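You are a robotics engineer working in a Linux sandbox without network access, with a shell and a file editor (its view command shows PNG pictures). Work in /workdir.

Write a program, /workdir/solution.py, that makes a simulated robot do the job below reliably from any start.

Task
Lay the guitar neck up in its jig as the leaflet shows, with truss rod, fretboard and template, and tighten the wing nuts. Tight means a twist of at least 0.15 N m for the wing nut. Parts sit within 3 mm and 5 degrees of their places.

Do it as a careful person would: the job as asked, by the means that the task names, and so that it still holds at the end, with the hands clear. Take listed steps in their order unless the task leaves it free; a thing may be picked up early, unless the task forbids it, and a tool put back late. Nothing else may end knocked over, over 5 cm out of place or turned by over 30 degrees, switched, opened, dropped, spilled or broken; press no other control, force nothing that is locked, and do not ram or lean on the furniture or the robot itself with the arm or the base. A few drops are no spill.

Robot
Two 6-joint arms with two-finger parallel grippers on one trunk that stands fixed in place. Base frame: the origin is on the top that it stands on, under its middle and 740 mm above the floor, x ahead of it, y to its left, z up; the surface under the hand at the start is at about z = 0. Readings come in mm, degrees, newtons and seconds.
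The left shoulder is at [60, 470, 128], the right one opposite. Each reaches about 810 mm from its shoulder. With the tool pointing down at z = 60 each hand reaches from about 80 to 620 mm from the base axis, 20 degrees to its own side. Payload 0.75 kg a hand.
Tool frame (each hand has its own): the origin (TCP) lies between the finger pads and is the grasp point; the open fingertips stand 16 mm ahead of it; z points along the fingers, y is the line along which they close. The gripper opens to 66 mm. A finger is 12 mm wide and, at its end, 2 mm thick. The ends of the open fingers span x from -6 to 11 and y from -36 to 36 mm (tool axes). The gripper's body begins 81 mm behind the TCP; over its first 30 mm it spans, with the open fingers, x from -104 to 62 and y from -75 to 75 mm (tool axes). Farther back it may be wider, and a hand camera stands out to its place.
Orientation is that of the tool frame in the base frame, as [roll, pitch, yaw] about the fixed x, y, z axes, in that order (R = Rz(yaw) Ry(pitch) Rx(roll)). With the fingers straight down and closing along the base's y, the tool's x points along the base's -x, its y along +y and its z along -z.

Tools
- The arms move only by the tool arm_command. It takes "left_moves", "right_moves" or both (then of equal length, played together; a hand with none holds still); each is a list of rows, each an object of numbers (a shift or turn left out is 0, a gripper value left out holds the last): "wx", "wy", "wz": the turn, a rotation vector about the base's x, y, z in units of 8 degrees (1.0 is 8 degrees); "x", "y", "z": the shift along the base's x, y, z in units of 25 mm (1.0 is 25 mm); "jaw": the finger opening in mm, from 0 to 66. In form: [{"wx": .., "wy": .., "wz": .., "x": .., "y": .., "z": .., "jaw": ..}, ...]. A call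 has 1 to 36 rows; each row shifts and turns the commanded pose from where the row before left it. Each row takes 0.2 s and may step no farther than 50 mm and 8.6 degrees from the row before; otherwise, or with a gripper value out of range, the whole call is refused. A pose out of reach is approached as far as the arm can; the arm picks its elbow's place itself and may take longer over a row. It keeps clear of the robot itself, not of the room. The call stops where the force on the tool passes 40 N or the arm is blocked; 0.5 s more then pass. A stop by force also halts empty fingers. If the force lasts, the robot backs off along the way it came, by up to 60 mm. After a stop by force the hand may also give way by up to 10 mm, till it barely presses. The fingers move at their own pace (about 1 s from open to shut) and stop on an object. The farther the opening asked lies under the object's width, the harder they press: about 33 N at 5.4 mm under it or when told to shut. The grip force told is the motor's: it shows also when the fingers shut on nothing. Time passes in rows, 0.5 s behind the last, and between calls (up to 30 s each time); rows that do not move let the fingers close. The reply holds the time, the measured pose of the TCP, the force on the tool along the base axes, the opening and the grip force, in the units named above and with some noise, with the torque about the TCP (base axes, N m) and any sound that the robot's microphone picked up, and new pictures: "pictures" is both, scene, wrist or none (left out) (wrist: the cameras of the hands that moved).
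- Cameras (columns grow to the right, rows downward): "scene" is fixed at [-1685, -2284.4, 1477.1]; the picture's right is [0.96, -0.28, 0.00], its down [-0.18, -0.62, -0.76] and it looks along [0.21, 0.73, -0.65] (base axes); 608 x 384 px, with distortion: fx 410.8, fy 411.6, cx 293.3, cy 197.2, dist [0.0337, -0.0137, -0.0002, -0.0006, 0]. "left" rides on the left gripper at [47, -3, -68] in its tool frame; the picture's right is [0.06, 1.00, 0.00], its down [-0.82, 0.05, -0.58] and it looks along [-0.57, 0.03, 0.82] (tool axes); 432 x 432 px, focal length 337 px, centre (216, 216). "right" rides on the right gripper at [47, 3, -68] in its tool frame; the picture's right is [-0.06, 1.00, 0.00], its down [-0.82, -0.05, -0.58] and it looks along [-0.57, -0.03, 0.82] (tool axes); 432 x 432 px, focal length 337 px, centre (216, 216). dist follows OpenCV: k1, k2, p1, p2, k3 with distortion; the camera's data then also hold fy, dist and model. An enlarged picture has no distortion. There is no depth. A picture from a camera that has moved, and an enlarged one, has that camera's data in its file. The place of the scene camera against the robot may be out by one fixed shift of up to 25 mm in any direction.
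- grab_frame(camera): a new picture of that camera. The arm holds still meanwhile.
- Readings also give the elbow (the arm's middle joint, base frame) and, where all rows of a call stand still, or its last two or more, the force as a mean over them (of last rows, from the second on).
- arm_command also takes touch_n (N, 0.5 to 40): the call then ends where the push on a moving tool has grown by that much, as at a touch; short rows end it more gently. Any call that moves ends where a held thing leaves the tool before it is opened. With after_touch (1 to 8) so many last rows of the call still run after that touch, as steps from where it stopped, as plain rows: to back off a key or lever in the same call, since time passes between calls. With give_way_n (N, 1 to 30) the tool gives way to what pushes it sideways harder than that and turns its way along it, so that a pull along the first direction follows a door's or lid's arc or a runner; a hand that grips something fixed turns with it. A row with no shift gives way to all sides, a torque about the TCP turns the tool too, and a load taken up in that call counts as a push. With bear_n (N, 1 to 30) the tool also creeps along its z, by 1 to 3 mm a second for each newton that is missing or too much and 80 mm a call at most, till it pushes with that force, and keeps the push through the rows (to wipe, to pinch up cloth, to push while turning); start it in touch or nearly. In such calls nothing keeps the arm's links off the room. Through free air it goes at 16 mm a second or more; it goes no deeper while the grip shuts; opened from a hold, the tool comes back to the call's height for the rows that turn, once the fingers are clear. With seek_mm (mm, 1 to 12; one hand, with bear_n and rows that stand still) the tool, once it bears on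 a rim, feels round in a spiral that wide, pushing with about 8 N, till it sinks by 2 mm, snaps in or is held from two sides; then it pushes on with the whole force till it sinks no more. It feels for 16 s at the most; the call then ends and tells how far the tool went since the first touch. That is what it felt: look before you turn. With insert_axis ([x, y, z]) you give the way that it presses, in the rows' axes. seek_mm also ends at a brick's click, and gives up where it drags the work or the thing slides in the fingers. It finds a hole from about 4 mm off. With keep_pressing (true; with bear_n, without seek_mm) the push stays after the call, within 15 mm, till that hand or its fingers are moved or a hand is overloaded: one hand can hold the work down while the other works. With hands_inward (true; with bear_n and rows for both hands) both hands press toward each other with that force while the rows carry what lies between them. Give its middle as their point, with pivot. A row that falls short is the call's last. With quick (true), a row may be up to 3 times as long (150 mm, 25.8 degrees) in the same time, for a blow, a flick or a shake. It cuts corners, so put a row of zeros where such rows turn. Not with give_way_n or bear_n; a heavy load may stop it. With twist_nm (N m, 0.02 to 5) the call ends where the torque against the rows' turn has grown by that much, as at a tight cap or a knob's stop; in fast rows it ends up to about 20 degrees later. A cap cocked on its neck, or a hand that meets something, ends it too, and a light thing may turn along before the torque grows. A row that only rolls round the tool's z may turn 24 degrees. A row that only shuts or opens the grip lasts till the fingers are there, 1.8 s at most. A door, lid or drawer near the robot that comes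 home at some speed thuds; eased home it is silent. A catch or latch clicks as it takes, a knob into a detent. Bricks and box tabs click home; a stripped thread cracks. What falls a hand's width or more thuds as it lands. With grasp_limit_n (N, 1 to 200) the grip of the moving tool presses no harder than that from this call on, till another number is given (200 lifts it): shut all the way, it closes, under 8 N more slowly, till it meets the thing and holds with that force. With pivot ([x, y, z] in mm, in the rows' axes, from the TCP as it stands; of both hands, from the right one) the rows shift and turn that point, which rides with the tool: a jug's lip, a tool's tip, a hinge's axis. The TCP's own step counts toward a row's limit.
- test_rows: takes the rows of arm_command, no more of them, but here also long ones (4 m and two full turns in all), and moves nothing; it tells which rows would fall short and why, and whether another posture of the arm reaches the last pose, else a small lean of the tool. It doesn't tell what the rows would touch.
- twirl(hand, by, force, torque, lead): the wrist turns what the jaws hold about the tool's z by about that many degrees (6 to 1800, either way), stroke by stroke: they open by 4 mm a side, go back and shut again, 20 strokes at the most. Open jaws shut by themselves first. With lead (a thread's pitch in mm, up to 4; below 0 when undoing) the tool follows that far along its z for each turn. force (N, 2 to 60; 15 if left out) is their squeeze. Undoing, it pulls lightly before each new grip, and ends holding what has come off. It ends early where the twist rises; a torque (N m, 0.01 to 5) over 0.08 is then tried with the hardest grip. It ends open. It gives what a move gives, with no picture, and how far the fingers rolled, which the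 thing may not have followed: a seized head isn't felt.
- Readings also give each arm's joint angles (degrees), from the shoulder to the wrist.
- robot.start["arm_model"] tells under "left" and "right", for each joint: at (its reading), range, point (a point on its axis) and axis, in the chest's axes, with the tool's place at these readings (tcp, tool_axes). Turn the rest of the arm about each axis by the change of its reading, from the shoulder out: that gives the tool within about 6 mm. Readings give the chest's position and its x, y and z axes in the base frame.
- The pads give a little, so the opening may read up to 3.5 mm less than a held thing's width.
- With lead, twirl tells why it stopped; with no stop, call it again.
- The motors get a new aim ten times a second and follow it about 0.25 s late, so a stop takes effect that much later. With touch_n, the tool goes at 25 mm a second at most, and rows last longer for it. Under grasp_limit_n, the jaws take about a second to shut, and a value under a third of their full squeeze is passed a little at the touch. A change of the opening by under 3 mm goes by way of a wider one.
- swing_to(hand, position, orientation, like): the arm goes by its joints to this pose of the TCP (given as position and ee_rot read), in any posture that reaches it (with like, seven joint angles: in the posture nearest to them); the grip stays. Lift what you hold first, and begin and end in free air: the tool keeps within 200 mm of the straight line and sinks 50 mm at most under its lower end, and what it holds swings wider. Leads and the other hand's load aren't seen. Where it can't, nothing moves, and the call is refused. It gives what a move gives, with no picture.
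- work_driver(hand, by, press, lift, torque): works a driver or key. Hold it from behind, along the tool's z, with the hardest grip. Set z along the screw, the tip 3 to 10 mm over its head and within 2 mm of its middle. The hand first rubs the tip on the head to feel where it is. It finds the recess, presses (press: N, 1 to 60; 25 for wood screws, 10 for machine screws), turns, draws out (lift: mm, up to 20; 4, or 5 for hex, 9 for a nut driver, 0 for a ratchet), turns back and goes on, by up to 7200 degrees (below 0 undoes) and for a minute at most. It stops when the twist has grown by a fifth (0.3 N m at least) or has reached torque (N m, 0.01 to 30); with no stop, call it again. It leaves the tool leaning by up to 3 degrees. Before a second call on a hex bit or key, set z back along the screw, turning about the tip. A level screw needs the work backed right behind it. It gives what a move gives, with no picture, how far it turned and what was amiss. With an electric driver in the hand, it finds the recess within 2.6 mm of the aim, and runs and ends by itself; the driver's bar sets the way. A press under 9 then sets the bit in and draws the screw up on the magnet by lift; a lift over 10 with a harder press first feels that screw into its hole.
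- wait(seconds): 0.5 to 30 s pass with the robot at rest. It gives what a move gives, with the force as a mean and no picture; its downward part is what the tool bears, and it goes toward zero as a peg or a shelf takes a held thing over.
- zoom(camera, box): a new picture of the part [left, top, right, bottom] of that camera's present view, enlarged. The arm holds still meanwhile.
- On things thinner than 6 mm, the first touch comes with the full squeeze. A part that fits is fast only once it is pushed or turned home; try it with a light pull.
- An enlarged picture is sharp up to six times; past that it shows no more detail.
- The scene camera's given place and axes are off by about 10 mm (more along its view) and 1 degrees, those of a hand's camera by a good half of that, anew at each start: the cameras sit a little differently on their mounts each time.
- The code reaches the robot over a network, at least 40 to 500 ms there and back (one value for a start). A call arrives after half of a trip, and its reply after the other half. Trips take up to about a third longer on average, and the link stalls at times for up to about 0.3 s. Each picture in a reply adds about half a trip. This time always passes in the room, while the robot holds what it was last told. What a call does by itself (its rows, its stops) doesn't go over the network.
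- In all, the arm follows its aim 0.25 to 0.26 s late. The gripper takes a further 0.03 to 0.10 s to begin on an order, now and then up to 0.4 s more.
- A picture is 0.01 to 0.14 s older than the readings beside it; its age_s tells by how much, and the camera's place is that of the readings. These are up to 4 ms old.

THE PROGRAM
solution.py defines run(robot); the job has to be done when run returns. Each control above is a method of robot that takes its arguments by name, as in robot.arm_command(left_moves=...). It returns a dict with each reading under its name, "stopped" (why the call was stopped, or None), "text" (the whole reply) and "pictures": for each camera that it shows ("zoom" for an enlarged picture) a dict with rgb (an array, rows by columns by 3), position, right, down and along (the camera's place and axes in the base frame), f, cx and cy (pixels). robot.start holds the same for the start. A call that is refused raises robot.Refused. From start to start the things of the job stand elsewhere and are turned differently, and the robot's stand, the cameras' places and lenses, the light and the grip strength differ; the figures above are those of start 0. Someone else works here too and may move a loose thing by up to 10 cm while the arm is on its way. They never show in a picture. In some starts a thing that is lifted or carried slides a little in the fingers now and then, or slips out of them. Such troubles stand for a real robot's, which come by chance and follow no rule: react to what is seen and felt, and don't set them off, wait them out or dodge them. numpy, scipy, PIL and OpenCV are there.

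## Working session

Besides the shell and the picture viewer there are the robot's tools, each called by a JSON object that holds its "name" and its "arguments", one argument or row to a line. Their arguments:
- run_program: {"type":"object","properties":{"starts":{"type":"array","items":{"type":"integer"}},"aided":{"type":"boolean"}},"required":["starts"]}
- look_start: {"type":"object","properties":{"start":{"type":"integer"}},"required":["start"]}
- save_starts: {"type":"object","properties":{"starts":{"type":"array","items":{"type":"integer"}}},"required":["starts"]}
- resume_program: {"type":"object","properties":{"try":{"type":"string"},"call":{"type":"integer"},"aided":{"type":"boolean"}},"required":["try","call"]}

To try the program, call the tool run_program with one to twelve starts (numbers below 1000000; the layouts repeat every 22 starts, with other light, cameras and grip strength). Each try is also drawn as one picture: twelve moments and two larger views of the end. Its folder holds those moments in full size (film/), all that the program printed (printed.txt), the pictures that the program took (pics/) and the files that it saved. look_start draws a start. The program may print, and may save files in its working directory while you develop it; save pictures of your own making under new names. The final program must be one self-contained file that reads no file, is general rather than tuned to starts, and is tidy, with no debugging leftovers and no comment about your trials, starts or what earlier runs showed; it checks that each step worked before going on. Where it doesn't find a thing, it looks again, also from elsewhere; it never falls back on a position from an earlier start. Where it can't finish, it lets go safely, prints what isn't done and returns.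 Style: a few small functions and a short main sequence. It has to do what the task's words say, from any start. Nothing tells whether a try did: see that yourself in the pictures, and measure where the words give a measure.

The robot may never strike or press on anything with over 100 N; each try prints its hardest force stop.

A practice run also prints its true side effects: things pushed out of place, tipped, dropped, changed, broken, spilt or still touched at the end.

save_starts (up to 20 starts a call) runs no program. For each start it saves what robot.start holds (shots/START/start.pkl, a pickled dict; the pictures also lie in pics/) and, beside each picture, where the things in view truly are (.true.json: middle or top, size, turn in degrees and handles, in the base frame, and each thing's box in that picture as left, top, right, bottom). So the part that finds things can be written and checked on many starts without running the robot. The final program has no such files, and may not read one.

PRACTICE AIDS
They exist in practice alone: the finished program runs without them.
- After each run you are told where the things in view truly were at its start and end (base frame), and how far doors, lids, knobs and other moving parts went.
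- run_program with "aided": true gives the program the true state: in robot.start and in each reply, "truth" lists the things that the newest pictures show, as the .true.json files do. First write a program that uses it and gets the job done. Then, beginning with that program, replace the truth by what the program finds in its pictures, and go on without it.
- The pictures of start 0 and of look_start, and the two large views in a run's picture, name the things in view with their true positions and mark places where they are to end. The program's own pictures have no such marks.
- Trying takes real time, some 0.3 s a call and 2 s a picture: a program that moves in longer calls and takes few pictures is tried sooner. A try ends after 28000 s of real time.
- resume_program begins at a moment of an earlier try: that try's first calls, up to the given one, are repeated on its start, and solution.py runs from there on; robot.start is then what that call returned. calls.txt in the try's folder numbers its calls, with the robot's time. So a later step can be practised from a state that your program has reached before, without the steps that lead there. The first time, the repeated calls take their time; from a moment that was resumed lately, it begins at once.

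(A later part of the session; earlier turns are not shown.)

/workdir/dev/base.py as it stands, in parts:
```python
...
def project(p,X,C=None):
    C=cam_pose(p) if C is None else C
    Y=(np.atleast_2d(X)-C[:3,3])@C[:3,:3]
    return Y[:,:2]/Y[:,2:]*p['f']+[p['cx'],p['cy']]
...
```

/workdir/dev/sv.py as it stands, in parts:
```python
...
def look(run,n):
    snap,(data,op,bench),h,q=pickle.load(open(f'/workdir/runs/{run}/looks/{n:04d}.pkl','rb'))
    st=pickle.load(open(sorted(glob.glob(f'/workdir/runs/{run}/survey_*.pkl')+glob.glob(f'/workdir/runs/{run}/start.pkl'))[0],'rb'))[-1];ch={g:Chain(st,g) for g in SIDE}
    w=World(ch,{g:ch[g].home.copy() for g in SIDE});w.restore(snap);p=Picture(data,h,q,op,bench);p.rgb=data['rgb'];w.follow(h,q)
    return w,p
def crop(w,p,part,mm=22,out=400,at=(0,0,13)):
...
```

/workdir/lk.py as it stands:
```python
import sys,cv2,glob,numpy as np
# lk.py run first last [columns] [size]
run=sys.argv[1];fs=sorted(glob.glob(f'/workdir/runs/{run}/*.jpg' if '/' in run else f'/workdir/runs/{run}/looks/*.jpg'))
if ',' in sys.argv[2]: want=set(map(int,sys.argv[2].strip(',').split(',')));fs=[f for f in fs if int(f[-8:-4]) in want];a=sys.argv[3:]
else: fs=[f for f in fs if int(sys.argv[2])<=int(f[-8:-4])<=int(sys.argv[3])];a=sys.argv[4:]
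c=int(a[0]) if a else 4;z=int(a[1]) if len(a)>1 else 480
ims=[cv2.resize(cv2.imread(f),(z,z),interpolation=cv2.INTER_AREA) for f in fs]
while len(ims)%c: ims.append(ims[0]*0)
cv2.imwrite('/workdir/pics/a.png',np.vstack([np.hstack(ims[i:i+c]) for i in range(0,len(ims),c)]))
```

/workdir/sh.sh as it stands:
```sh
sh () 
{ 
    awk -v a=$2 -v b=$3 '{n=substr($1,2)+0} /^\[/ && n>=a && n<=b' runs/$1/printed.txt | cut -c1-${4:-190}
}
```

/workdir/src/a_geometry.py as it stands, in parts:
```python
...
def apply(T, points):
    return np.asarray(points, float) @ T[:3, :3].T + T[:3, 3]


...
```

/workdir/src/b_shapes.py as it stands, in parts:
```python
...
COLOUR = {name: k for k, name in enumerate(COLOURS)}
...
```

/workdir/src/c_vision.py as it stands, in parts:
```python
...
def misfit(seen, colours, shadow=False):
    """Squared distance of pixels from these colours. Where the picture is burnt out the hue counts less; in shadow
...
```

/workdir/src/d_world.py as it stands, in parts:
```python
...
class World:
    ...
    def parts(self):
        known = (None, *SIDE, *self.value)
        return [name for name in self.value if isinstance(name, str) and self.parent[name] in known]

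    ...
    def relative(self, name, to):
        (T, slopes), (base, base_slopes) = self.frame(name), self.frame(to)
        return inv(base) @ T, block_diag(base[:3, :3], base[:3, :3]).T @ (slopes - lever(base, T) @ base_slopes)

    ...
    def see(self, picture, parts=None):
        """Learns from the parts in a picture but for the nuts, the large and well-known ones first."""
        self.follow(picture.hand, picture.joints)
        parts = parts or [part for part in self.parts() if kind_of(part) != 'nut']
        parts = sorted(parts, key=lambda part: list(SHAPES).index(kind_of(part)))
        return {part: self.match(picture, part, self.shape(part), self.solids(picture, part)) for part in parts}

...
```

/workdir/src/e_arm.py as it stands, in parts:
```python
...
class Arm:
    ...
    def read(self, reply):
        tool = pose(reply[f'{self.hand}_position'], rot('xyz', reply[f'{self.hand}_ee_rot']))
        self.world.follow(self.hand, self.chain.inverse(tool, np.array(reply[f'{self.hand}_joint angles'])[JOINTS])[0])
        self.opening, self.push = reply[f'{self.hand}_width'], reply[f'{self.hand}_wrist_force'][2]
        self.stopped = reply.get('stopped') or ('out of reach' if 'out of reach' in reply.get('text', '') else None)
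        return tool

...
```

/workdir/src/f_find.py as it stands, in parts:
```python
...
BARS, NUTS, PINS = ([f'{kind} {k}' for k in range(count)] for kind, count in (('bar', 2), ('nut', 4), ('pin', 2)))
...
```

View /workdir/pics/a.png

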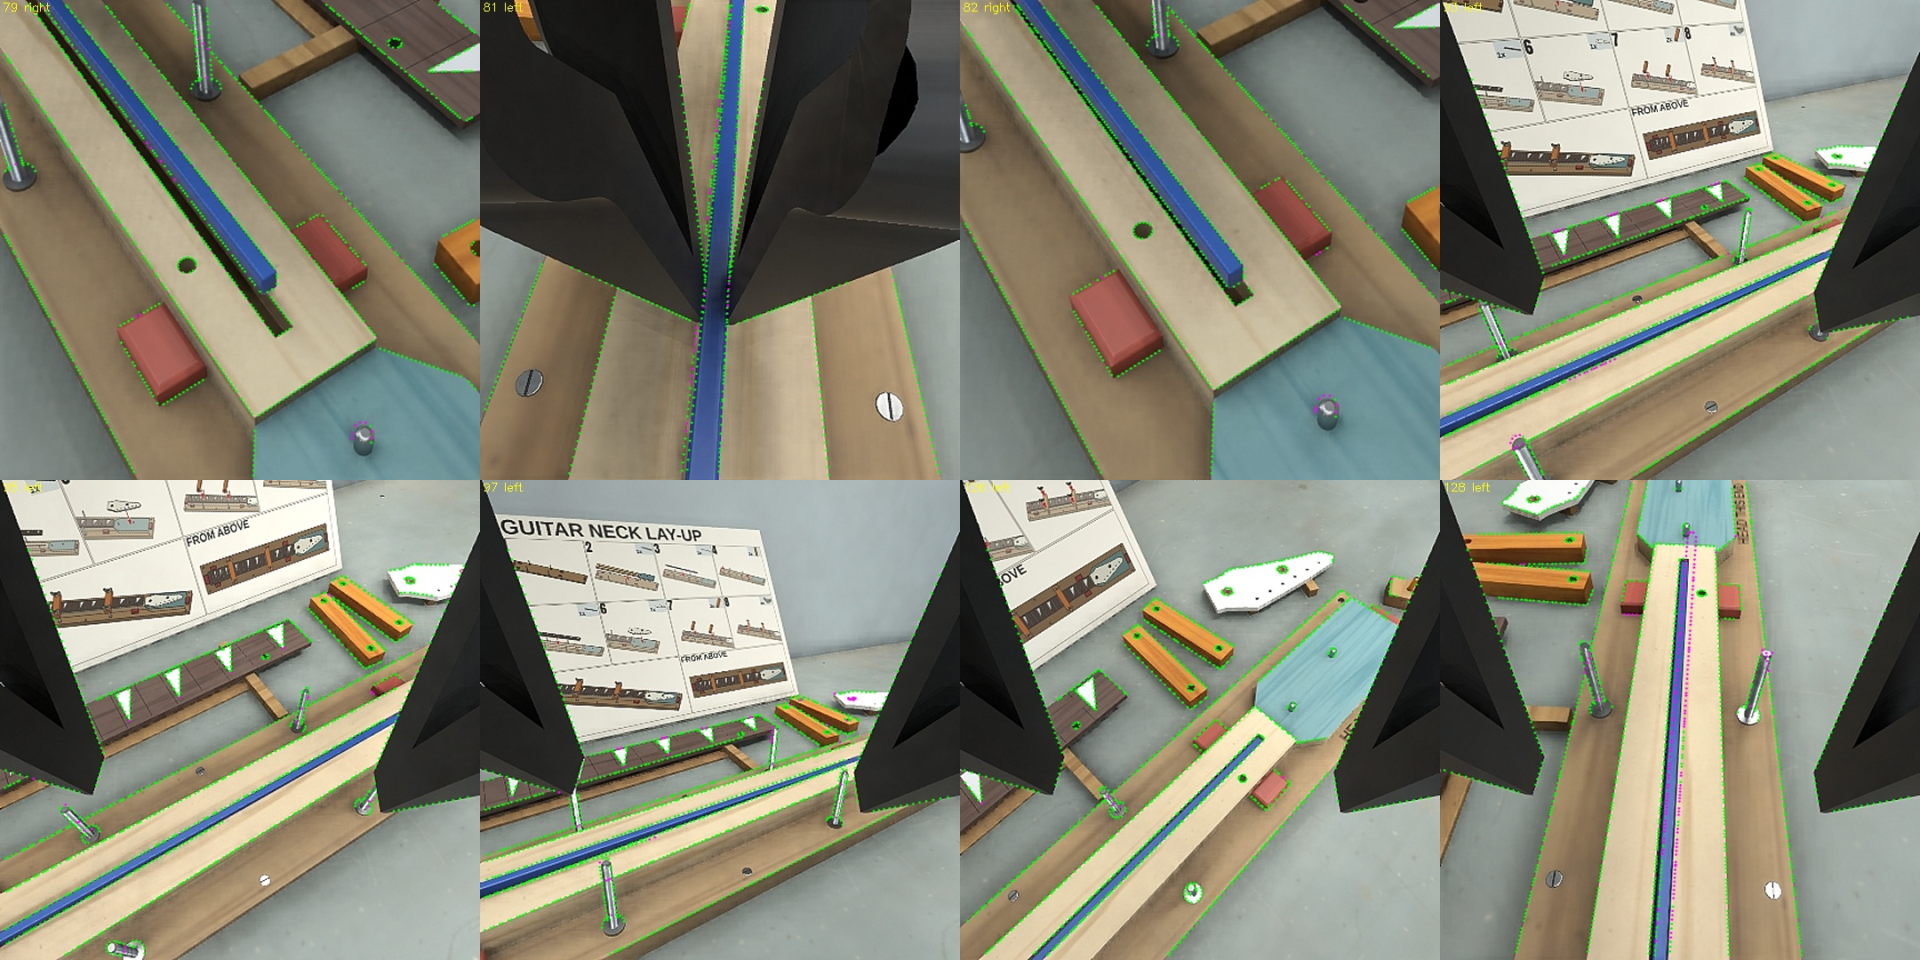

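```bash
cd /workdir && . ./sh.sh; sh 026_start5 76 172 210 | grep -v search; python3 lk.py 026_start5 150,151,153,155,157,159,161,171 4 480
```

```text
[76 133s] settle left [ 1.07 -0.69  2.2  -0.07 -0.08  0.18] lag [-0.09  0.3   0.4  -0.35  0.05 -0.39]
[77 133s] look left jig:1.00 neck:0.92 rod:1.00 rod in hand moved [ 0.28  0.14 -0.37 -0.18  0.36 -0.03]
[77 133s]     TRUE rod [367.0, 156.0, 50.0] yaw -90.0 tilt 2 z [44.0, 55.0] est (367.2,151.7,45.0 yaw -89.83 tilt 0.30)
[78 133s] look right jig:0.74 neck:0.81 rod:1.00 bar 1:1.00 rod in hand moved [-0.12  0.    0.03  0.04 -0.28 -0.03]
[78 133s]     TRUE rod [367.0, 156.0, 49.0] yaw -90.0 tilt 2 z [44.0, 55.0] est (367.3,151.5,45.0 yaw -89.78 tilt 0.04)
[83 142s] settle left [ 0.21  0.32 -0.78 -0.15  0.13 -0.31] lag [-0.3   0.31  0.38 -0.17 -0.05 -0.43]
[84 144s] lower 8.8 tool [368.41 148.76  57.44] give [ 0.05 -1.51  3.2  -0.14 -0.18  0.16] F [1.8, 0.4, 9.0] M [0.16, 0.08, -0.1] w 5.2
[85 145s] lower 2.0 tool [368.41 148.76  57.33] give [ 0.05 -1.52  5.1  -0.14 -0.18  0.16] F [-0.5, 0.4, 12.1] M [0.24, 0.16, -0.06] w 5.2
[85 145s] INSERT rod True [ 1.56  0.07  7.48  0.25 -0.02  0.39]
[86 146s] jaw 24 tool [365.84 146.54  57.59] give [-2.57 -3.71  5.3  -0.44 -0.07  0.06] F [-2.4, 1.5, 11.0] M [0.15, 0.05, 0.05] w 23.5
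[87 148s] lift 45.0 tool [367.67 144.91 104.12] give [ -3.74   0.23 -13.67   1.22   1.35  -0.11] F [0.0, -0.3, -3.9] M [0.0, -0.08, -0.01] w 24.1
[90 151s] look left jig:0.52 neck:0.73 rod:1.00 board:0.78 template:0.10 bar 0:0.72 bar 1:0.76
[90 151s]     TRUE rod [368.0, 153.0, 39.0] yaw -90.0 tilt 1 z [30.0, 47.0] est (367.9,150.7,34.1 yaw -90.03 tilt 0.70)
[92 153s] look left jig:0.53 neck:1.00 rod:1.00 board:0.89 template:1.00 bar 0:0.79 bar 1:1.00
[92 153s]     TRUE rod [368.0, 153.0, 39.0] yaw -90.0 tilt 1 z [30.0, 47.0] est (368.2,150.2,35.1 yaw -89.91 tilt 0.62)
[94 156s] look left jig:0.69 neck:0.88 rod:1.00 board:0.71 template:0.11 bar 0:0.56 bar 1:0.57
[94 156s]     TRUE rod [368.0, 153.0, 39.0] yaw -90.0 tilt 1 z [30.0, 47.0] est (368.0,150.1,35.3 yaw -89.89 tilt 1.09)
[94 156s] SEATED rod False [ 1.06  0.12  4.91  0.46  0.9  -0.08]
[94 156s] MISHAP Mishap does not lie right in fit_in < persist < fit_each < run < <module> < _run_code < _run_module_as_main
[97 161s] look left jig:0.79 neck:0.89 board:0.90 template:1.00 bar 0:1.00 bar 1:1.00
[99 163s] look left jig:0.80 neck:0.86 board:0.80 bar 1:1.00
[101 166s] look left jig:0.84 neck:1.00 board:1.00 template:1.00 bar 0:0.91 bar 1:0.83 block:1.00
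[101 166s] guesses rod (369.5,148.1,28.0 yaw -90.22 tilt 0.00) (366.0,148.1,42.0 yaw -90.22 tilt 0.00) (369.4,124.1,28.0 yaw 89.78 tilt 0.00) (365.9,124.1,42.0 yaw 89.78 tilt 0.00) (365.7,144.1,42.0 yaw -89.40 
[101 166s] FIT BEST rod True [0, 90]
[103 180s] relook left jig:0.78 neck:0.97 template:1.00 bar 0:1.00 bar 1:1.00
[103 180s] FIT BEST rod True [0]
[103 180s] FOUND AGAIN rod (368.3,125.9,33.5 yaw 90.50 tilt 1.82) TRUE rod [368.0, 153.0, 39.0] yaw -90.0 tilt 1 z [30.0, 47.0] est (368.3,125.9,33.5 yaw 90.50 tilt 1.82)
[103 180s] plan rod (368.3,125.9,33.5 yaw 90.50 tilt 1.82) ('left', 5.8, '(4.7,-0.0,21.7 yaw 180.00 tilt 20.00)', '(367.9,151.4,30.4 yaw -89.81 tilt 0.17)')
[105 183s] look left jig:0.72 neck:0.97 rod:0.92 board:1.00 template:1.00 bar 0:0.86 bar 1:0.86 block:0.51
[105 183s]     TRUE rod [368.0, 153.0, 39.0] yaw -90.0 tilt 1 z [30.0, 47.0] est (368.4,125.9,35.5 yaw 90.00 tilt 1.55)
[106 185s] jaw 24 tool [366.79 158.63 142.03] give [-1.78 -2.89 -8.03  0.9   1.    0.11] F [3.7, -4.5, 0.4] M [0.0, 0.03, 0.03] w 23.6
[108 187s] look left jig:1.00 neck:0.93 rod:0.37 block:0.29 pin 1:0.48
[108 187s] look left jig:1.00 neck:0.93 rod:0.93 block:0.30 pin 1:0.48
[108 187s]     TRUE rod [368.0, 153.0, 39.0] yaw -90.0 tilt 1 z [30.0, 47.0] est (367.8,126.0,33.3 yaw 89.83 tilt 1.47)
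[109 190s] settle left [ 0.4  -0.02 -0.98  0.08 -0.11 -0.09] lag [-0.33  0.18  0.38 -0.08  0.12 -0.36]
[110 192s] lower 10.1 tool [368.08 128.74  59.26] give [ 0.43 -1.53  3.77 -0.31 -0.08  0.43] F [-0.7, 2.6, 8.8] M [0.17, 0.07, 0.02] w 23.5
[110 192s] close in True [ 2.76 -0.24  3.48  0.18  0.34  0.58]
[111 193s] jaw 0 tool [367.99 128.32  59.28] give [ 0.33 -1.93  3.77 -0.3   0.02  0.4 ] F [-1.6, 2.7, 7.1] M [-0.09, -0.03, 0.08] w 5.0
[112 195s] lift 45.0 tool [369.33 126.43 102.65] give [ -4.83  -0.12 -17.47   1.52   1.71  -0.43] F [-0.2, 0.8, -5.5] M [-0.11, -0.02, -0.06] w 5.0
[112 195s] TAKEN rod
[113 195s] look left jig:0.78 neck:0.90 rod:0.90 board:1.00 block:0.27 rod in hand moved [-2.49  0.21 -2.01 -1.62 -0.66  0.58]
[113 195s]     TRUE rod [370.0, 151.0, 82.0] yaw -90.0 tilt 2 z [73.0, 92.0] est (370.0,122.2,79.2 yaw 90.03 tilt 1.80)
[114 200s] NOTE arm_command stopped in row 12 (left hand): the held thing left the tool; the commanded pose is now the measured one stopped in row 12 (left hand): the held thing left the tool; the commanded pos
[114 200s] MISHAP Slipped slips from the fingers in arrive < send < glide < bring < lower_into < fit_in < persist < fit_each < run < <module> < _run_code < _run_m
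[115 200s] MISHAP Slipped slips from the fingers in arrive < send < set_jaw < free_hand < persist < fit_each < run < <module> < _run_code < _run_module_as_main
[116 202s] jaw 24 tool [246.99  26.59 143.13] give [ 0.7  -0.   -0.1  -0.1  -0.19 -0.04] F [1.9, -2.7, 1.3] M [0.06, 0.05, -0.02] w 24.1
[117 204s] lift 45.0 tool [249.08  25.63 194.71] give [ -1.88  -0.41 -10.25   1.34   0.59  -0.67] F [0.1, -1.1, -3.7] M [-0.08, 0.02, -0.03] w 24.1
[120 206s] look left jig:0.94 neck:0.92 template:0.73 bar 0:0.88 bar 1:1.00 block:0.87
[123 210s] look right jig:0.80 neck:0.81 board:0.68 bar 1:1.00
[126 214s] look left jig:0.81 neck:0.92 board:0.65 bar 0:0.91 bar 1:0.71
[126 214s] guesses rod (236.2,27.1,14.0 yaw -90.22 tilt 0.00) (236.1,3.1,14.0 yaw 89.78 tilt 0.00) (232.7,23.6,28.0 yaw -90.22 tilt 0.00) (232.6,-0.4,28.0 yaw 89.78 tilt 0.00) (229.2,27.1,42.0 yaw -90.22 tilt 0
[126 214s] FIT BEST rod True [0, 90]
[128 239s] relook left jig:0.07 neck:0.96
[128 239s] FIT BEST rod True [90]
[128 239s] FOUND AGAIN rod (240.1,26.8,5.6 yaw -90.28 tilt 90.02) TRUE rod [236.0, 31.0, 4.0] yaw -90.0 tilt 90 z [-1.0, 9.0] est (240.1,26.8,5.6 yaw -90.28 tilt 90.02)
[128 239s] plan rod (240.1,26.8,5.6 yaw -90.28 tilt 90.02) ('left', 9, '(1.0,13.8,4.3 yaw 0.00 tilt 90.00)', '(471.3,237.5,16.2 yaw -88.18 tilt 90.00)')
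[130 243s] look left jig:0.30 neck:0.96 rod:0.94 block:1.00
[130 243s]     TRUE rod [236.0, 31.0, 4.0] yaw -90.0 tilt 90 z [-1.0, 9.0] est (239.9,27.1,5.1 yaw -90.18 tilt 90.04)
[131 246s] jaw 20 tool [233.9   24.33 143.89] give [-1.99 -0.35 -5.83  0.59  0.24  0.26] F [-0.3, 1.6, 0.7] M [0.08, 0.0, -0.02] w 20.3
[133 247s] look left jig:1.00 rod:0.62
[133 247s]     TRUE rod [236.0, 31.0, 4.0] yaw -90.0 tilt 90 z [-1.0, 9.0] est (240.3,26.7,5.2 yaw -90.29 tilt 90.04)
[137 255s] settle left [-0.47  0.82 -0.03 -0.11 -0.18  0.05] lag [-0.36  0.58 -0.17  0.03  0.27 -0.64]
[138 256s] lower 15.1 tool [235.26  25.47  19.59] give [-1.12  0.1   0.23  0.07  0.19  0.19] F [0.9, -0.4, 2.3] M [0.06, 0.02, -0.05] w 20.3
[138 256s] close in True [ 0.13  0.83  0.66 -0.23 -0.15  0.3 ]
[139 257s] jaw 0 tool [235.1   25.59  18.09] give [-1.31  0.2  -1.26 -0.13  0.09  0.08] F [1.1, -2.8, 5.6] M [0.21, 0.06, -0.06] w 8.3
[140 259s] lift 45.0 tool [235.66  26.4   60.5 ] give [ -4.15   5.67 -18.45   2.45   0.81   0.05] F [0.5, -0.9, -5.3] M [-0.06, -0.02, -0.01] w 8.3
[140 259s] TAKEN rod
[141 259s] look left jig:1.00 rod:1.00 rod in hand moved [ 0.16 -0.06 -1.04  0.01  0.09  0.1 ]
[141 259s]     TRUE rod [235.0, 32.0, 46.0] yaw -90.0 tilt 90 z [39.0, 53.0] est (239.9,28.2,46.8 yaw -90.03 tilt 89.88)
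[143 265s] look left jig:0.11 neck:1.00 rod:0.89 board:0.85 bar 0:1.00 bar 1:1.00 rod in hand moved [ 0.04 -0.01 -0.54  0.01 -0.08 -0.06]
[143 265s]     TRUE rod [464.0, 237.0, 126.0] yaw -88.0 tilt 89 z [121.0, 131.0] est (467.9,234.1,126.1 yaw -87.75 tilt 89.08)
[145 268s] look left jig:0.80 rod:0.89 board:1.00 rod in hand moved [ 0.02 -0.   -0.35  0.01  0.05 -0.04]
[145 268s]     TRUE rod [467.0, 241.0, 53.0] yaw -88.0 tilt 90 z [49.0, 58.0] est (470.5,237.8,54.3 yaw -87.70 tilt 90.03)
[146 270s] settle left [ 1.39 -0.    0.9   0.05  0.12 -0.04] lag [-0.27  0.36  0.4   0.01 -0.2  -0.49]
[147 272s] lower 13.1 tool [466.12 235.78  28.08] give [ 0.4  -0.46  2.28 -0.1   0.   -0.  ] F [1.4, -0.6, 7.3] M [0.14, 0.16, -0.04] w 8.3
[148 273s] jaw 20 tool [465.93 235.69  26.58] give [ 0.21 -0.57  0.78 -0.1   0.    0.4 ] F [0.6, 0.5, 1.6] M [0.01, 0.09, -0.08] w 20.5
[149 275s] lift 45.0 tool [468.   234.97  71.96] give [ -4.58  -0.03 -15.32   1.02   1.81   0.03] F [-0.4, -0.2, -3.1] M [0.01, -0.09, 0.04] w 20.5
[150 276s] SET DOWN rod (470.4,237.3,16.2 yaw -88.03 tilt 90.00) wanted (471.3,237.5,16.2 yaw -88.18 tilt 90.00)
[151 276s] look left jig:0.27 neck:1.00 rod:0.23 board:0.92 bar 0:1.00 bar 1:0.95
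[151 276s] look left jig:0.27 neck:1.00 rod:0.39 board:0.92 bar 0:1.00 bar 1:0.95
[151 276s]     TRUE rod [466.0, 241.0, 15.0] yaw -88.0 tilt 90 z [11.0, 19.0] est (470.4,237.3,16.2 yaw -88.03 tilt 90.00)
[151 276s] MISHAP Mishap does not stay where it is put in pick_for < fit_in < persist < fit_each < run < <module> < _run_code < _run_module_as_main
[153 280s] look left jig:0.75 neck:1.00 board:0.88
[155 282s] look left jig:0.46 neck:1.00 board:0.86
[157 284s] look left jig:0.78 neck:1.00 board:0.87 template:1.00 bar 0:1.00 bar 1:1.00
[157 284s] guesses rod (464.9,235.3,14.0 yaw -88.21 tilt 0.00) (465.6,211.3,14.0 yaw 91.79 tilt 0.00) (457.9,235.3,28.0 yaw -88.21 tilt 0.00) (458.6,211.3,28.0 yaw 91.79 tilt 0.00) (468.4,235.3,0.0 yaw -88.21 t
[157 284s] FIT BEST rod True [0, 90]
[159 303s] relook left jig:0.25 neck:0.98 board:0.95 bar 0:1.00 bar 1:1.00
[159 303s] FIT BEST rod True [90]
[159 303s] FOUND AGAIN rod (470.1,236.9,15.0 yaw -87.90 tilt 89.93) TRUE rod [466.0, 241.0, 15.0] yaw -88.0 tilt 90 z [11.0, 19.0] est (470.1,236.9,15.0 yaw -87.90 tilt 89.93)
[159 303s] plan rod (470.1,236.9,15.0 yaw -87.90 tilt 89.93) ('left', 9, '(1.0,11.3,-3.4 yaw 0.00 tilt 125.00)', '(200.0,0.0,9.0 yaw -90.00 tilt 158.00)')
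[161 310s] look left jig:0.41 neck:0.91 rod:0.22 board:0.95 bar 0:1.00 bar 1:1.00
[161 310s] look left jig:0.41 neck:0.91 rod:0.21 board:0.95 bar 0:1.00 bar 1:1.00
[161 310s]     TRUE rod [466.0, 241.0, 15.0] yaw -88.0 tilt 90 z [11.0, 19.0] est (470.5,236.9,15.1 yaw -87.91 tilt 89.93)
[161 310s] MISHAP Mishap is not where it was in fetch < pick_for < fit_in < persist < fit_each < run < <module> < _run_code < _run_module_as_main
[163 313s] look left jig:0.69 neck:1.00 board:0.92
[165 315s] look left jig:0.43 neck:1.00 board:0.89
[167 317s] look left jig:0.86 neck:1.00 board:0.95 template:1.00 bar 0:1.00 bar 1:1.00
[167 317s] guesses rod (465.0,238.4,14.0 yaw -88.21 tilt 0.00) (465.8,214.4,14.0 yaw 91.79 tilt 0.00) (458.0,234.9,28.0 yaw -88.21 tilt 0.00) (458.8,210.9,28.0 yaw 91.79 tilt 0.00) (468.5,234.9,0.0 yaw -88.21 t
[167 317s] FIT BEST rod True [0, 90]
[169 337s] relook left jig:0.30 neck:0.98 board:0.97 bar 0:1.00 bar 1:0.90
[169 337s] FIT BEST rod True [90]
[169 337s] FOUND AGAIN rod (470.6,236.3,14.9 yaw -87.81 tilt 89.90) TRUE rod [466.0, 241.0, 15.0] yaw -88.0 tilt 90 z [11.0, 19.0] est (470.6,236.3,14.9 yaw -87.81 tilt 89.90)
[169 337s] plan rod (470.6,236.3,14.9 yaw -87.81 tilt 89.90) ('left', 9, '(1.0,11.3,-3.4 yaw 0.00 tilt 125.00)', '(200.0,0.0,9.0 yaw -90.00 tilt 158.00)')
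[171 343s] look left jig:0.42 neck:0.96 rod:0.24 board:0.98 bar 0:1.00 bar 1:1.00
[171 343s] look left jig:0.42 neck:0.96 rod:0.22 board:0.98 bar 0:1.00 bar 1:1.00
[171 343s]     TRUE rod [466.0, 241.0, 15.0] yaw -88.0 tilt 90 z [11.0, 19.0] est (470.8,236.3,14.9 yaw -87.82 tilt 89.90)
[171 343s] MISHAP Mishap is not where it was in fetch < pick_for < fit_in < persist < fit_each < run < <module> < _run_code < _run_module_as_main
```

View /workdir/pics/a.png

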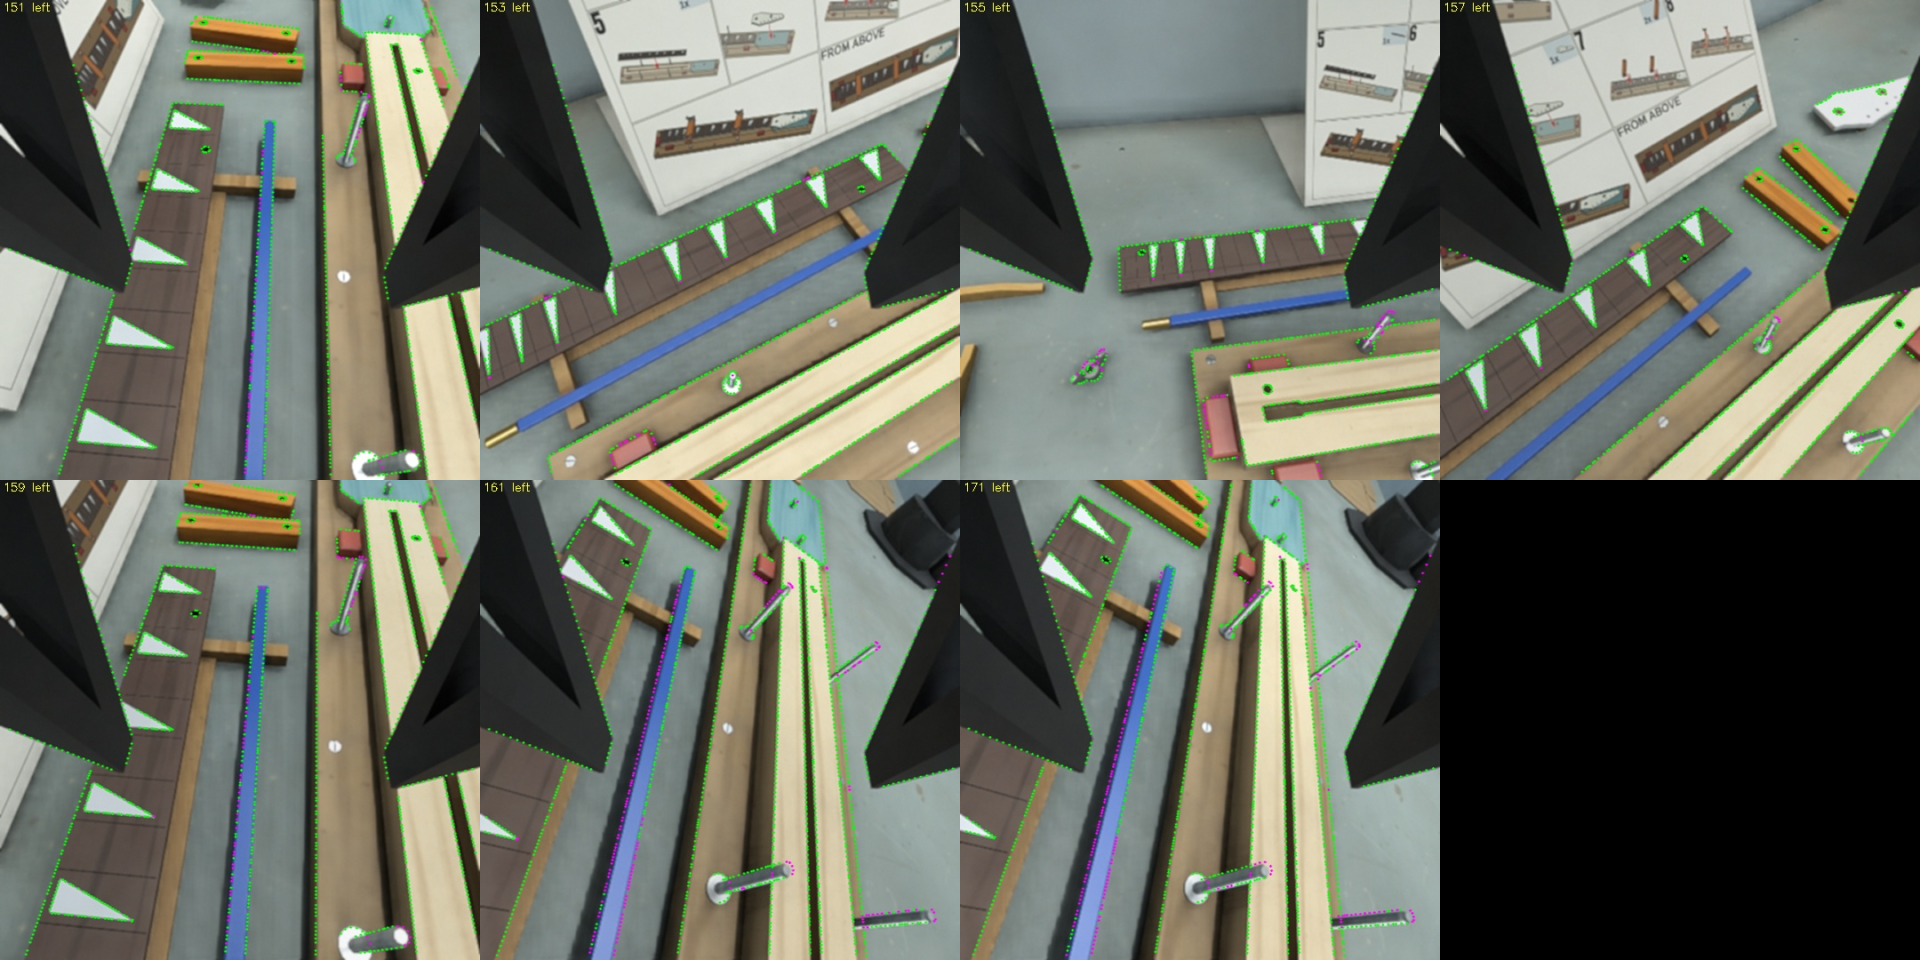

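```bash
cd /workdir && cat dev/lib.py; cat > /tmp/t1.py <<'E'
exec(open('/workdir/dev/sv.py').read())
ims=[]
for n in (151,161):
    w,p=look('026_start5',n)
    w.see(p,[x for x in w.parts() if x not in NUTS+['rod']])
    for at in ((0,0,4),(120,0,4)):
        ims.append(crop(w,p,'rod',18,450,at))
    T=w.relative('rod',(p.hand,'camera'))[0]
    c=p.project(apply(T,(40,0,4)))
    v=int(c[1]);u=int(c[0])
    print(n,u,v)
    for k in range(u-18,u+19,1): print(k,p.rgb[v,k],p.colours[v,k,:3].round(2), misfit(p.colours[v,k],COLOUR['blue'],True).round(1))
cv2.imwrite('/workdir/pics/a.png',np.hstack(ims)[...,::-1])
E
OMP_NUM_THREADS=1 python3 /tmp/t1.py
```

```text
import glob,pickle,time,json,sys
for _f in sorted(glob.glob('/workdir/src/[a-y]_*.py')): exec(compile(open(_f).read(),_f,'exec'))
np.set_printoptions(precision=2,suppress=True,linewidth=200)
def save(name,im): cv2.imwrite('/workdir/pics/'+name,np.ascontiguousarray(im[...,::-1]))
def tile(ims,c):
    ims=list(ims)
    while len(ims)%c: ims.append(np.zeros_like(ims[0]))
    return np.vstack([np.hstack(ims[i:i+c]) for i in range(0,len(ims),c)])
def cam_pose(p): return pose(p['position'],Rotation.from_matrix(np.array([p['right'],p['down'],p['along']]).T).as_matrix())
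def old(run):
    log=pickle.load(open(f'/workdir/runs/{run}/log.pkl','rb'));ch={h:Chain(log[0][2],h) for h in SIDE};raw=[]
    for i,(n,k,r) in enumerate(log):
        if 'left_position' in r: last=r
        for c,p in (r.get('pictures') or {}).items():
            h=k.get('camera') if c=='zoom' else c
            if h!='scene': raw.append((p,h,last,c=='zoom',i))
    bench={h:bench_colour([p['rgb'] for p,g,_,z,_ in raw if g==h and not z]) for h in SIDE};P=[]
    for p,h,r,z,i in raw:
        q=ch[h].inverse(cam_pose(p)@inv(given_mount(h)),np.array(r[h+'_joint angles'])[JOINTS])[0]
        pic=Picture(p,h,q,r[h+'_width'],bench[h]);pic.rgb=p['rgb'];pic.zoom=z;pic.i=i;P.append(pic)
    return World(ch,{h:ch[h].home.copy() for h in SIDE}),P
def overlay(w,pic,z=1.,text='',parts=None):
    im=cv2.resize(pic.rgb,None,fx=z,fy=z,interpolation=cv2.INTER_CUBIC)
    for n in (parts or w.parts())+[pic.hand]:
        sh=pic.fingers if n in SIDE else SHAPES[kind_of(n)]
        px,nm,sl,col,dk=visible_edges(pic,sh,w.relative(n,(pic.hand,'camera'))[0],[] if n in SIDE else w.solids(pic,n))
        if not len(px): continue
        m,o,_=find_edges(pic,px,nm,col,dk,3);ok=((m>.15)&(abs(o)<1.5)).any(1)
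        for u,g in zip(px,ok): cv2.circle(im,tuple(np.int32(u*z*8-4)),6,(0,255,0) if g else (255,0,255),-1,cv2.LINE_AA,3)
    im=np.ascontiguousarray(im[::-1,::-1]);cv2.putText(im,text,(3,12),0,.42,(255,255,0),1);return im
def truth(s):
    out={}
    for f in glob.glob(f'/workdir/shots/{s}/pics/*.true.json'):
        d=json.load(open(f))
        for t in (d if isinstance(d,list) else d['things']): out[(t['name'],tuple(t['centre']))]=t
    return out
151 197 145
179 [127 139 136] [-0.    0.01 -0.01] 13.1
180 [128 141 137] [-0.01  0.   -0.01] 13.2
181 [128 141 138] [-0.01  0.01 -0.  ] 13.2
182 [128 142 138] [-0.01  0.   -0.  ] 13.2
183 [127 141 137] [-0.01  0.01 -0.01] 13.1
184 [125 137 135] [-0.01  0.01 -0.03] 12.8
185 [123 136 133] [-0.01  0.01 -0.03] 12.8
186 [125 137 134] [-0.01  0.01 -0.03] 12.7
187 [123 136 135] [-0.01  0.03 -0.03] 11.7
188 [121 135 144] [-0.02  0.1  -0.03] 8.9
189 [110 127 156] [-0.06  0.23 -0.05] 4.7
190 [ 95 118 171] [-0.12  0.37 -0.07] 1.7
191 [ 98 127 194] [-0.16  0.44 -0.02] 1.3
192 [102 133 205] [-0.17  0.45  0.02] 1.5
193 [ 99 130 203] [-0.18  0.46  0.02] 1.4
194 [ 98 130 203] [-0.19  0.46  0.01] 1.4
195 [ 98 130 203] [-0.19  0.46  0.01] 1.4
196 [ 97 130 203] [-0.2   0.46  0.01] 1.3
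197 [ 97 130 203] [-0.2   0.46  0.01] 1.3
198 [ 97 131 203] [-0.2   0.46  0.01] 1.3
199 [ 96 130 202] [-0.21  0.46  0.  ] 1.3
200 [ 96 130 203] [-0.21  0.46  0.  ] 1.3
201 [ 95 130 202] [-0.21  0.46 -0.01] 1.2
202 [ 87 118 188] [-0.21  0.48 -0.11] 0.6
203 [ 65  91 149] [-0.23  0.5  -0.34] 0.0
204 [ 45  63 101] [-0.21  0.47 -0.66] 0.2
205 [41 52 70] [-0.14  0.31 -0.85] 2.1
206 [48 57 62] [-0.08  0.14 -0.87] 6.7
207 [49 57 58] [-0.05  0.06 -0.87] 9.8
208 [52 59 59] [-0.04  0.03 -0.78] 10.9
209 [73 82 81] [-0.02  0.02 -0.51] 11.4
210 [105 115 112] [-0.    0.01 -0.22] 12.0
211 [122 133 131] [ 0.    0.01 -0.08] 12.4
212 [123 134 132] [ 0.    0.02 -0.05] 12.5
213 [122 133 131] [-0.    0.02 -0.05] 12.5
214 [121 133 131] [-0.01  0.01 -0.06] 12.4
215 [119 131 129] [-0.01  0.01 -0.07] 12.4
161 279 197
261 [127 136 132] [ 0.02 -0.   -0.11] 13.1
262 [132 141 135] [ 0.02 -0.01 -0.08] 13.8
263 [136 144 137] [ 0.03 -0.02 -0.06] 14.3
264 [137 144 136] [ 0.03 -0.02 -0.06] 14.6
265 [134 143 135] [ 0.02 -0.02 -0.07] 14.3
266 [128 138 132] [ 0.01 -0.01 -0.1 ] 13.6
267 [123 133 130] [ 0.01  0.01 -0.13] 12.5
268 [118 130 130] [-0.01  0.04 -0.14] 10.9
269 [115 129 140] [-0.03  0.12 -0.14] 7.7
270 [105 125 156] [-0.08  0.25 -0.15] 3.6
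271 [ 89 116 169] [-0.16  0.38 -0.17] 0.9
272 [ 87 119 186] [-0.21  0.46 -0.16] 0.4
273 [ 88 122 194] [-0.23  0.48 -0.13] 0.5
274 [ 89 124 195] [-0.23  0.47 -0.12] 0.5
275 [ 89 124 195] [-0.23  0.47 -0.12] 0.5
276 [ 89 124 196] [-0.23  0.47 -0.12] 0.6
277 [ 91 125 196] [-0.22  0.47 -0.11] 0.6
278 [ 91 125 196] [-0.22  0.47 -0.11] 0.6
279 [ 90 124 195] [-0.22  0.47 -0.12] 0.6
280 [ 90 124 196] [-0.22  0.47 -0.12] 0.6
281 [ 90 124 196] [-0.22  0.48 -0.12] 0.5
282 [ 86 118 188] [-0.22  0.48 -0.18] 0.3
283 [ 67  96 159] [-0.25  0.51 -0.37] 0.1
284 [ 45  67 117] [-0.27  0.54 -0.65] 0.3
285 [39 54 87] [-0.21  0.47 -0.88] 0.5
286 [39 49 66] [-0.13  0.33 -1.02] 2.1
287 [37 43 52] [-0.07  0.21 -1.15] 5.2
288 [34 40 44] [-0.05  0.13 -1.23] 8.0
289 [35 40 42] [-0.04  0.08 -1.25] 9.7
290 [36 41 43] [-0.04  0.07 -1.24] 10.2
291 [35 41 42] [-0.05  0.06 -1.25] 10.5
292 [35 41 43] [-0.05  0.07 -1.23] 10.0
293 [38 43 46] [-0.03  0.09 -1.18] 9.6
294 [42 47 50] [-0.02  0.08 -1.11] 9.6
295 [43 49 51] [-0.04  0.06 -1.06] 10.0
296 [47 54 55] [-0.04  0.05 -0.95] 10.5
297 [64 71 72] [-0.02  0.04 -0.7 ] 10.8
```

View /workdir/pics/a.png

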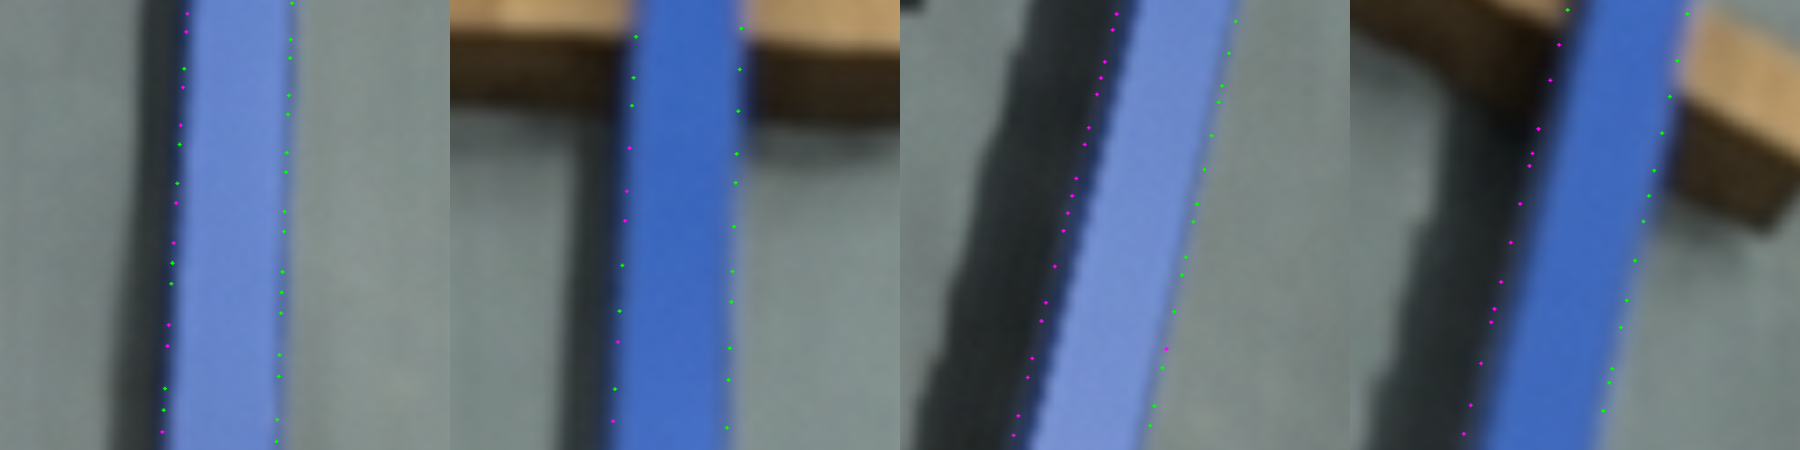

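```bash
cd /workdir && . ./sh.sh; sh 026_start3 425 470 230; ls runs/026_start3/nuts | tr '\n' ' '; ls runs/026_start3/looks/*.jpg | sed 's/.*\///' | tail -50 | tr '\n' ' '
```

```text
[425 817s] TURN nut 0 0.2 False z 2.1 tool [319.7  270.25  80.68] give [ 1.38 -0.79 -1.59 -0.03 -0.39  1.15] F [1.0, -0.6, 1.0] M [-0.07, -0.03, 0.04] w 13.1 roll 154.2
[427 822s] settle left [-0.31  0.48 -0.48  0.08 -0.06 -0.01] lag [-0.39  0.17 -0.    0.13  0.14 -0.64]
[428 826s] TURN nut 0 0.2 False z 1.6 tool [318.49 270.54  81.51] give [-0.41  0.22 -2.1   0.37  0.02  0.8 ] F [1.4, -0.4, 4.1] M [0.08, -0.01, 0.08] w 13.2 roll 154.5
[430 831s] settle left [-0.31 -1.22  1.43 -0.09  0.08 -0.14] lag [-0.52  0.21  0.26 -0.01 -0.17 -0.56]
[431 834s] TURN nut 0 0.2 False z 1.1 tool [319.1  270.16  80.58] give [ 0.16 -1.89 -1.09 -0.08 -0.18  1.14] F [1.4, 0.2, 0.4] M [-0.17, -0.03, 0.12] w 13.2 roll 154.1
[433 839s] settle left [ 0.68  0.45  0.14 -0.08  0.18 -0.1 ] lag [-0.28  0.12  0.4  -0.21 -0.32 -0.11]
[434 843s] TURN nut 0 0.2 False z 0.6 tool [319.9  270.36  79.98] give [ 2.01  0.   -3.   -0.08 -0.18  0.9 ] F [4.8, -2.4, -0.7] M [0.0, -0.04, 0.08] w 13.3 roll 154.3
[435 845s] jaw 54 tool [316.8  269.74  79.93] give [-1.11 -0.59 -3.11  0.18  0.48  0.3 ] F [2.2, -2.4, 1.9] M [0.11, 0.01, 0.0] w 53.7
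[436 845s] look left jig:1.00 board:0.83 bar 1:1.00
[436 845s] sweep 0.46 [-1 -3] (0.0,0.0,0.0 yaw -4.00 tilt 0.00)
[436 845s]    nut True jig (-205.1,-46.0,61.1 yaw -104.57 tilt 0.03)
[436 845s]     TRUE nut 0 [322.0, 270.0, 71.0] yaw -14.0 tilt 0 z [62.0, 80.0] est (318.8,270.7,61.1 yaw 165.54 tilt 0.06)
[436 845s] ON STUD nut 0 True z -0.5 TRUE bar 1 [367.0, 270.0, 54.0] yaw -90.0 tilt 0 z [46.0, 62.0] est (364.4,270.7,45.4 yaw 90.34 tilt 0.03)
[437 847s] jaw 54 tool [317.23 270.14  80.09] give [-1.41 -0.39 -3.21  0.18  0.48  0.3 ] F [2.1, -1.3, 0.4] M [0.08, 0.01, 0.03] w 53.7
[438 850s] lift 45.0 tool [318.76 268.75 127.7 ] give [ -3.77   0.22 -10.25   1.06   1.59   0.08] F [0.8, -1.1, -3.2] M [-0.03, -0.04, 0.02] w 53.7
[439 851s] CHECKPOINT started nut 0 cpu 105
[439 851s] plan nut 2 (174.5,489.0,0.0 yaw -88.39 tilt 0.00) None
[439 851s] plan nut 3 (50.0,352.5,0.0 yaw 153.21 tilt 0.00) None
[439 851s] plan nut 3 (50.0,352.5,0.0 yaw 153.21 tilt 0.00) None
[439 851s] plan nut 3 (50.0,352.5,0.0 yaw 153.21 tilt 0.00) ('left', 34, '(-1.9,8.9,25.8 yaw 102.00 tilt 30.00)', '(200.0,0.0,0.0 yaw 150.00 tilt 0.00)')
[441 855s] look left 
[441 855s] sweep 0.57 [-2  7] (0.0,0.0,0.0 yaw 4.00 tilt 0.00)
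[441 855s]    nut True None (49.0,350.7,-0.0 yaw 157.21 tilt 0.00)
[441 855s]     TRUE nut 3 [53.0, 353.0, 9.0] yaw -24.0 tilt 0 z [0.0, 18.0] est (49.0,350.7,-0.0 yaw 157.21 tilt 0.00)
[442 858s] jaw 44 tool [ 27.87 273.38 148.78] give [-1.24 -1.3  -1.18  0.57  0.    0.04] F [-0.2, -5.4, 0.6] M [0.01, 0.06, -0.06] w 43.9
[444 860s] look left 
[444 860s] sweep 0.63 [ 0 -1] (0.0,0.0,0.0 yaw 0.00 tilt 0.00)
[444 860s]    nut True None (49.1,350.9,-0.0 yaw 157.21 tilt 0.00)
[444 860s]     TRUE nut 3 [53.0, 353.0, 9.0] yaw -24.0 tilt 0 z [0.0, 18.0] est (49.1,350.9,-0.0 yaw 157.21 tilt 0.00)
[446 864s] settle left [ 0.14  0.21 -0.29 -0.04 -0.1  -0.11] lag [-0.18 -0.12 -0.02 -0.08  0.07 -0.2 ]
[447 866s] lower 12.9 tool [ 46.86 341.06  25.31] give [-0.43 -0.73 -0.82  0.01  0.03  0.14] F [0.9, -1.1, 2.3] M [0.03, -0.01, -0.08] w 43.9
[447 866s] close in True [ 1.09  0.38  0.08 -0.18 -0.02  0.16]
[448 868s] MISHAP Slipped slips from the fingers in arrive < send < set_jaw < take < fetch < pick_for < start_nut < persist < fit_nuts < run < <module> < _run_cod
[448 868s] MISHAP Mishap cannot be gripped in take < fetch < pick_for < start_nut < persist < fit_nuts < run < <module> < _run_code < _run_module_as_main
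[449 870s] jaw 44 tool [ 46.84 342.35  24.72] give [-0.43  0.57 -1.41  0.23  0.06  0.18] F [-0.9, -0.8, 0.6] M [-0.1, 0.0, 0.0] w 43.6
[450 872s] lift 45.0 tool [ 46.74 339.29  71.41] give [-0.18  5.11 -4.74  1.35 -0.27  0.16] F [-0.4, 1.0, -3.5] M [-0.07, -0.06, 0.02] w 43.6
[453 875s] look left 
[455 877s] look left 
[457 879s] look left 
[457 879s] search 0.57:76,413,174 0.56:52,364,84 0.36:97,421,42 0.34:-65,352,-102 0.29:-79,271,35 0.28:212,322,-33
[457 879s] guesses nut 3 (51.5,363.5,0.0 yaw 83.57 tilt 0.00) (-65.5,351.5,0.0 yaw -102.32 tilt 0.00)
[459 882s] look left 
[459 882s] sweep 0.39 [  1 -23] (0.0,0.0,0.0 yaw -4.00 tilt 0.00)
[459 882s] sweep 0.39 [  1 -23] (0.0,0.0,0.0 yaw -4.00 tilt 0.00)
[459 882s]    nut False None (51.5,363.5,0.0 yaw 83.57 tilt 0.00)
[461 887s] look left 
[461 887s] sweep 0.09 [-8  2] (0.0,0.0,0.0 yaw 12.00 tilt 0.00)
[461 887s] sweep 0.16 [-16   2] (-9.0,4.4,6.9 yaw 64.00 tilt 90.00)
[461 887s]    nut False None (-65.5,351.5,0.0 yaw -102.32 tilt 0.00)
[461 887s] VISIT nut 3 False
0317.jpg 0319.jpg 0322.jpg 0327.jpg 0333.jpg 0335.jpg 0336.jpg 0372.jpg 0377.jpg 0380.jpg 0385.jpg 0391.jpg 0393.jpg 0394.jpg 0436.jpg 0441.jpg 0444.jpg 0459.jpg 0461.jpg 0485.jpg 0488.jpg 0490.jpg 0494.jpg 0497.jpg 0499.jpg 0501.jpg 0525.jpg 0527.jpg 0530.jpg 0532.jpg 0534.jpg 0536.jpg 0538.jpg 0237.jpg 0249.jpg 0252.jpg 0255.jpg 0263.jpg 0266.jpg 0267.jpg 0281.jpg 0284.jpg 0287.jpg 0296.jpg 0298.jpg 0299.jpg 0314.jpg 0317.jpg 0319.jpg 0322.jpg 0327.jpg 0333.jpg 0335.jpg 0336.jpg 0372.jpg 0377.jpg 0380.jpg 0385.jpg 0391.jpg 0393.jpg 0394.jpg 0436.jpg 0441.jpg 0444.jpg 0453.jpg 0455.jpg 0457.jpg 0459.jpg 0461.jpg 0485.jpg 0488.jpg 0490.jpg 0494.jpg 0497.jpg 0499.jpg 0501.jpg 0525.jpg 0527.jpg 0530.jpg 0532.jpg 0534.jpg 0536.jpg 0538.jpg 
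```

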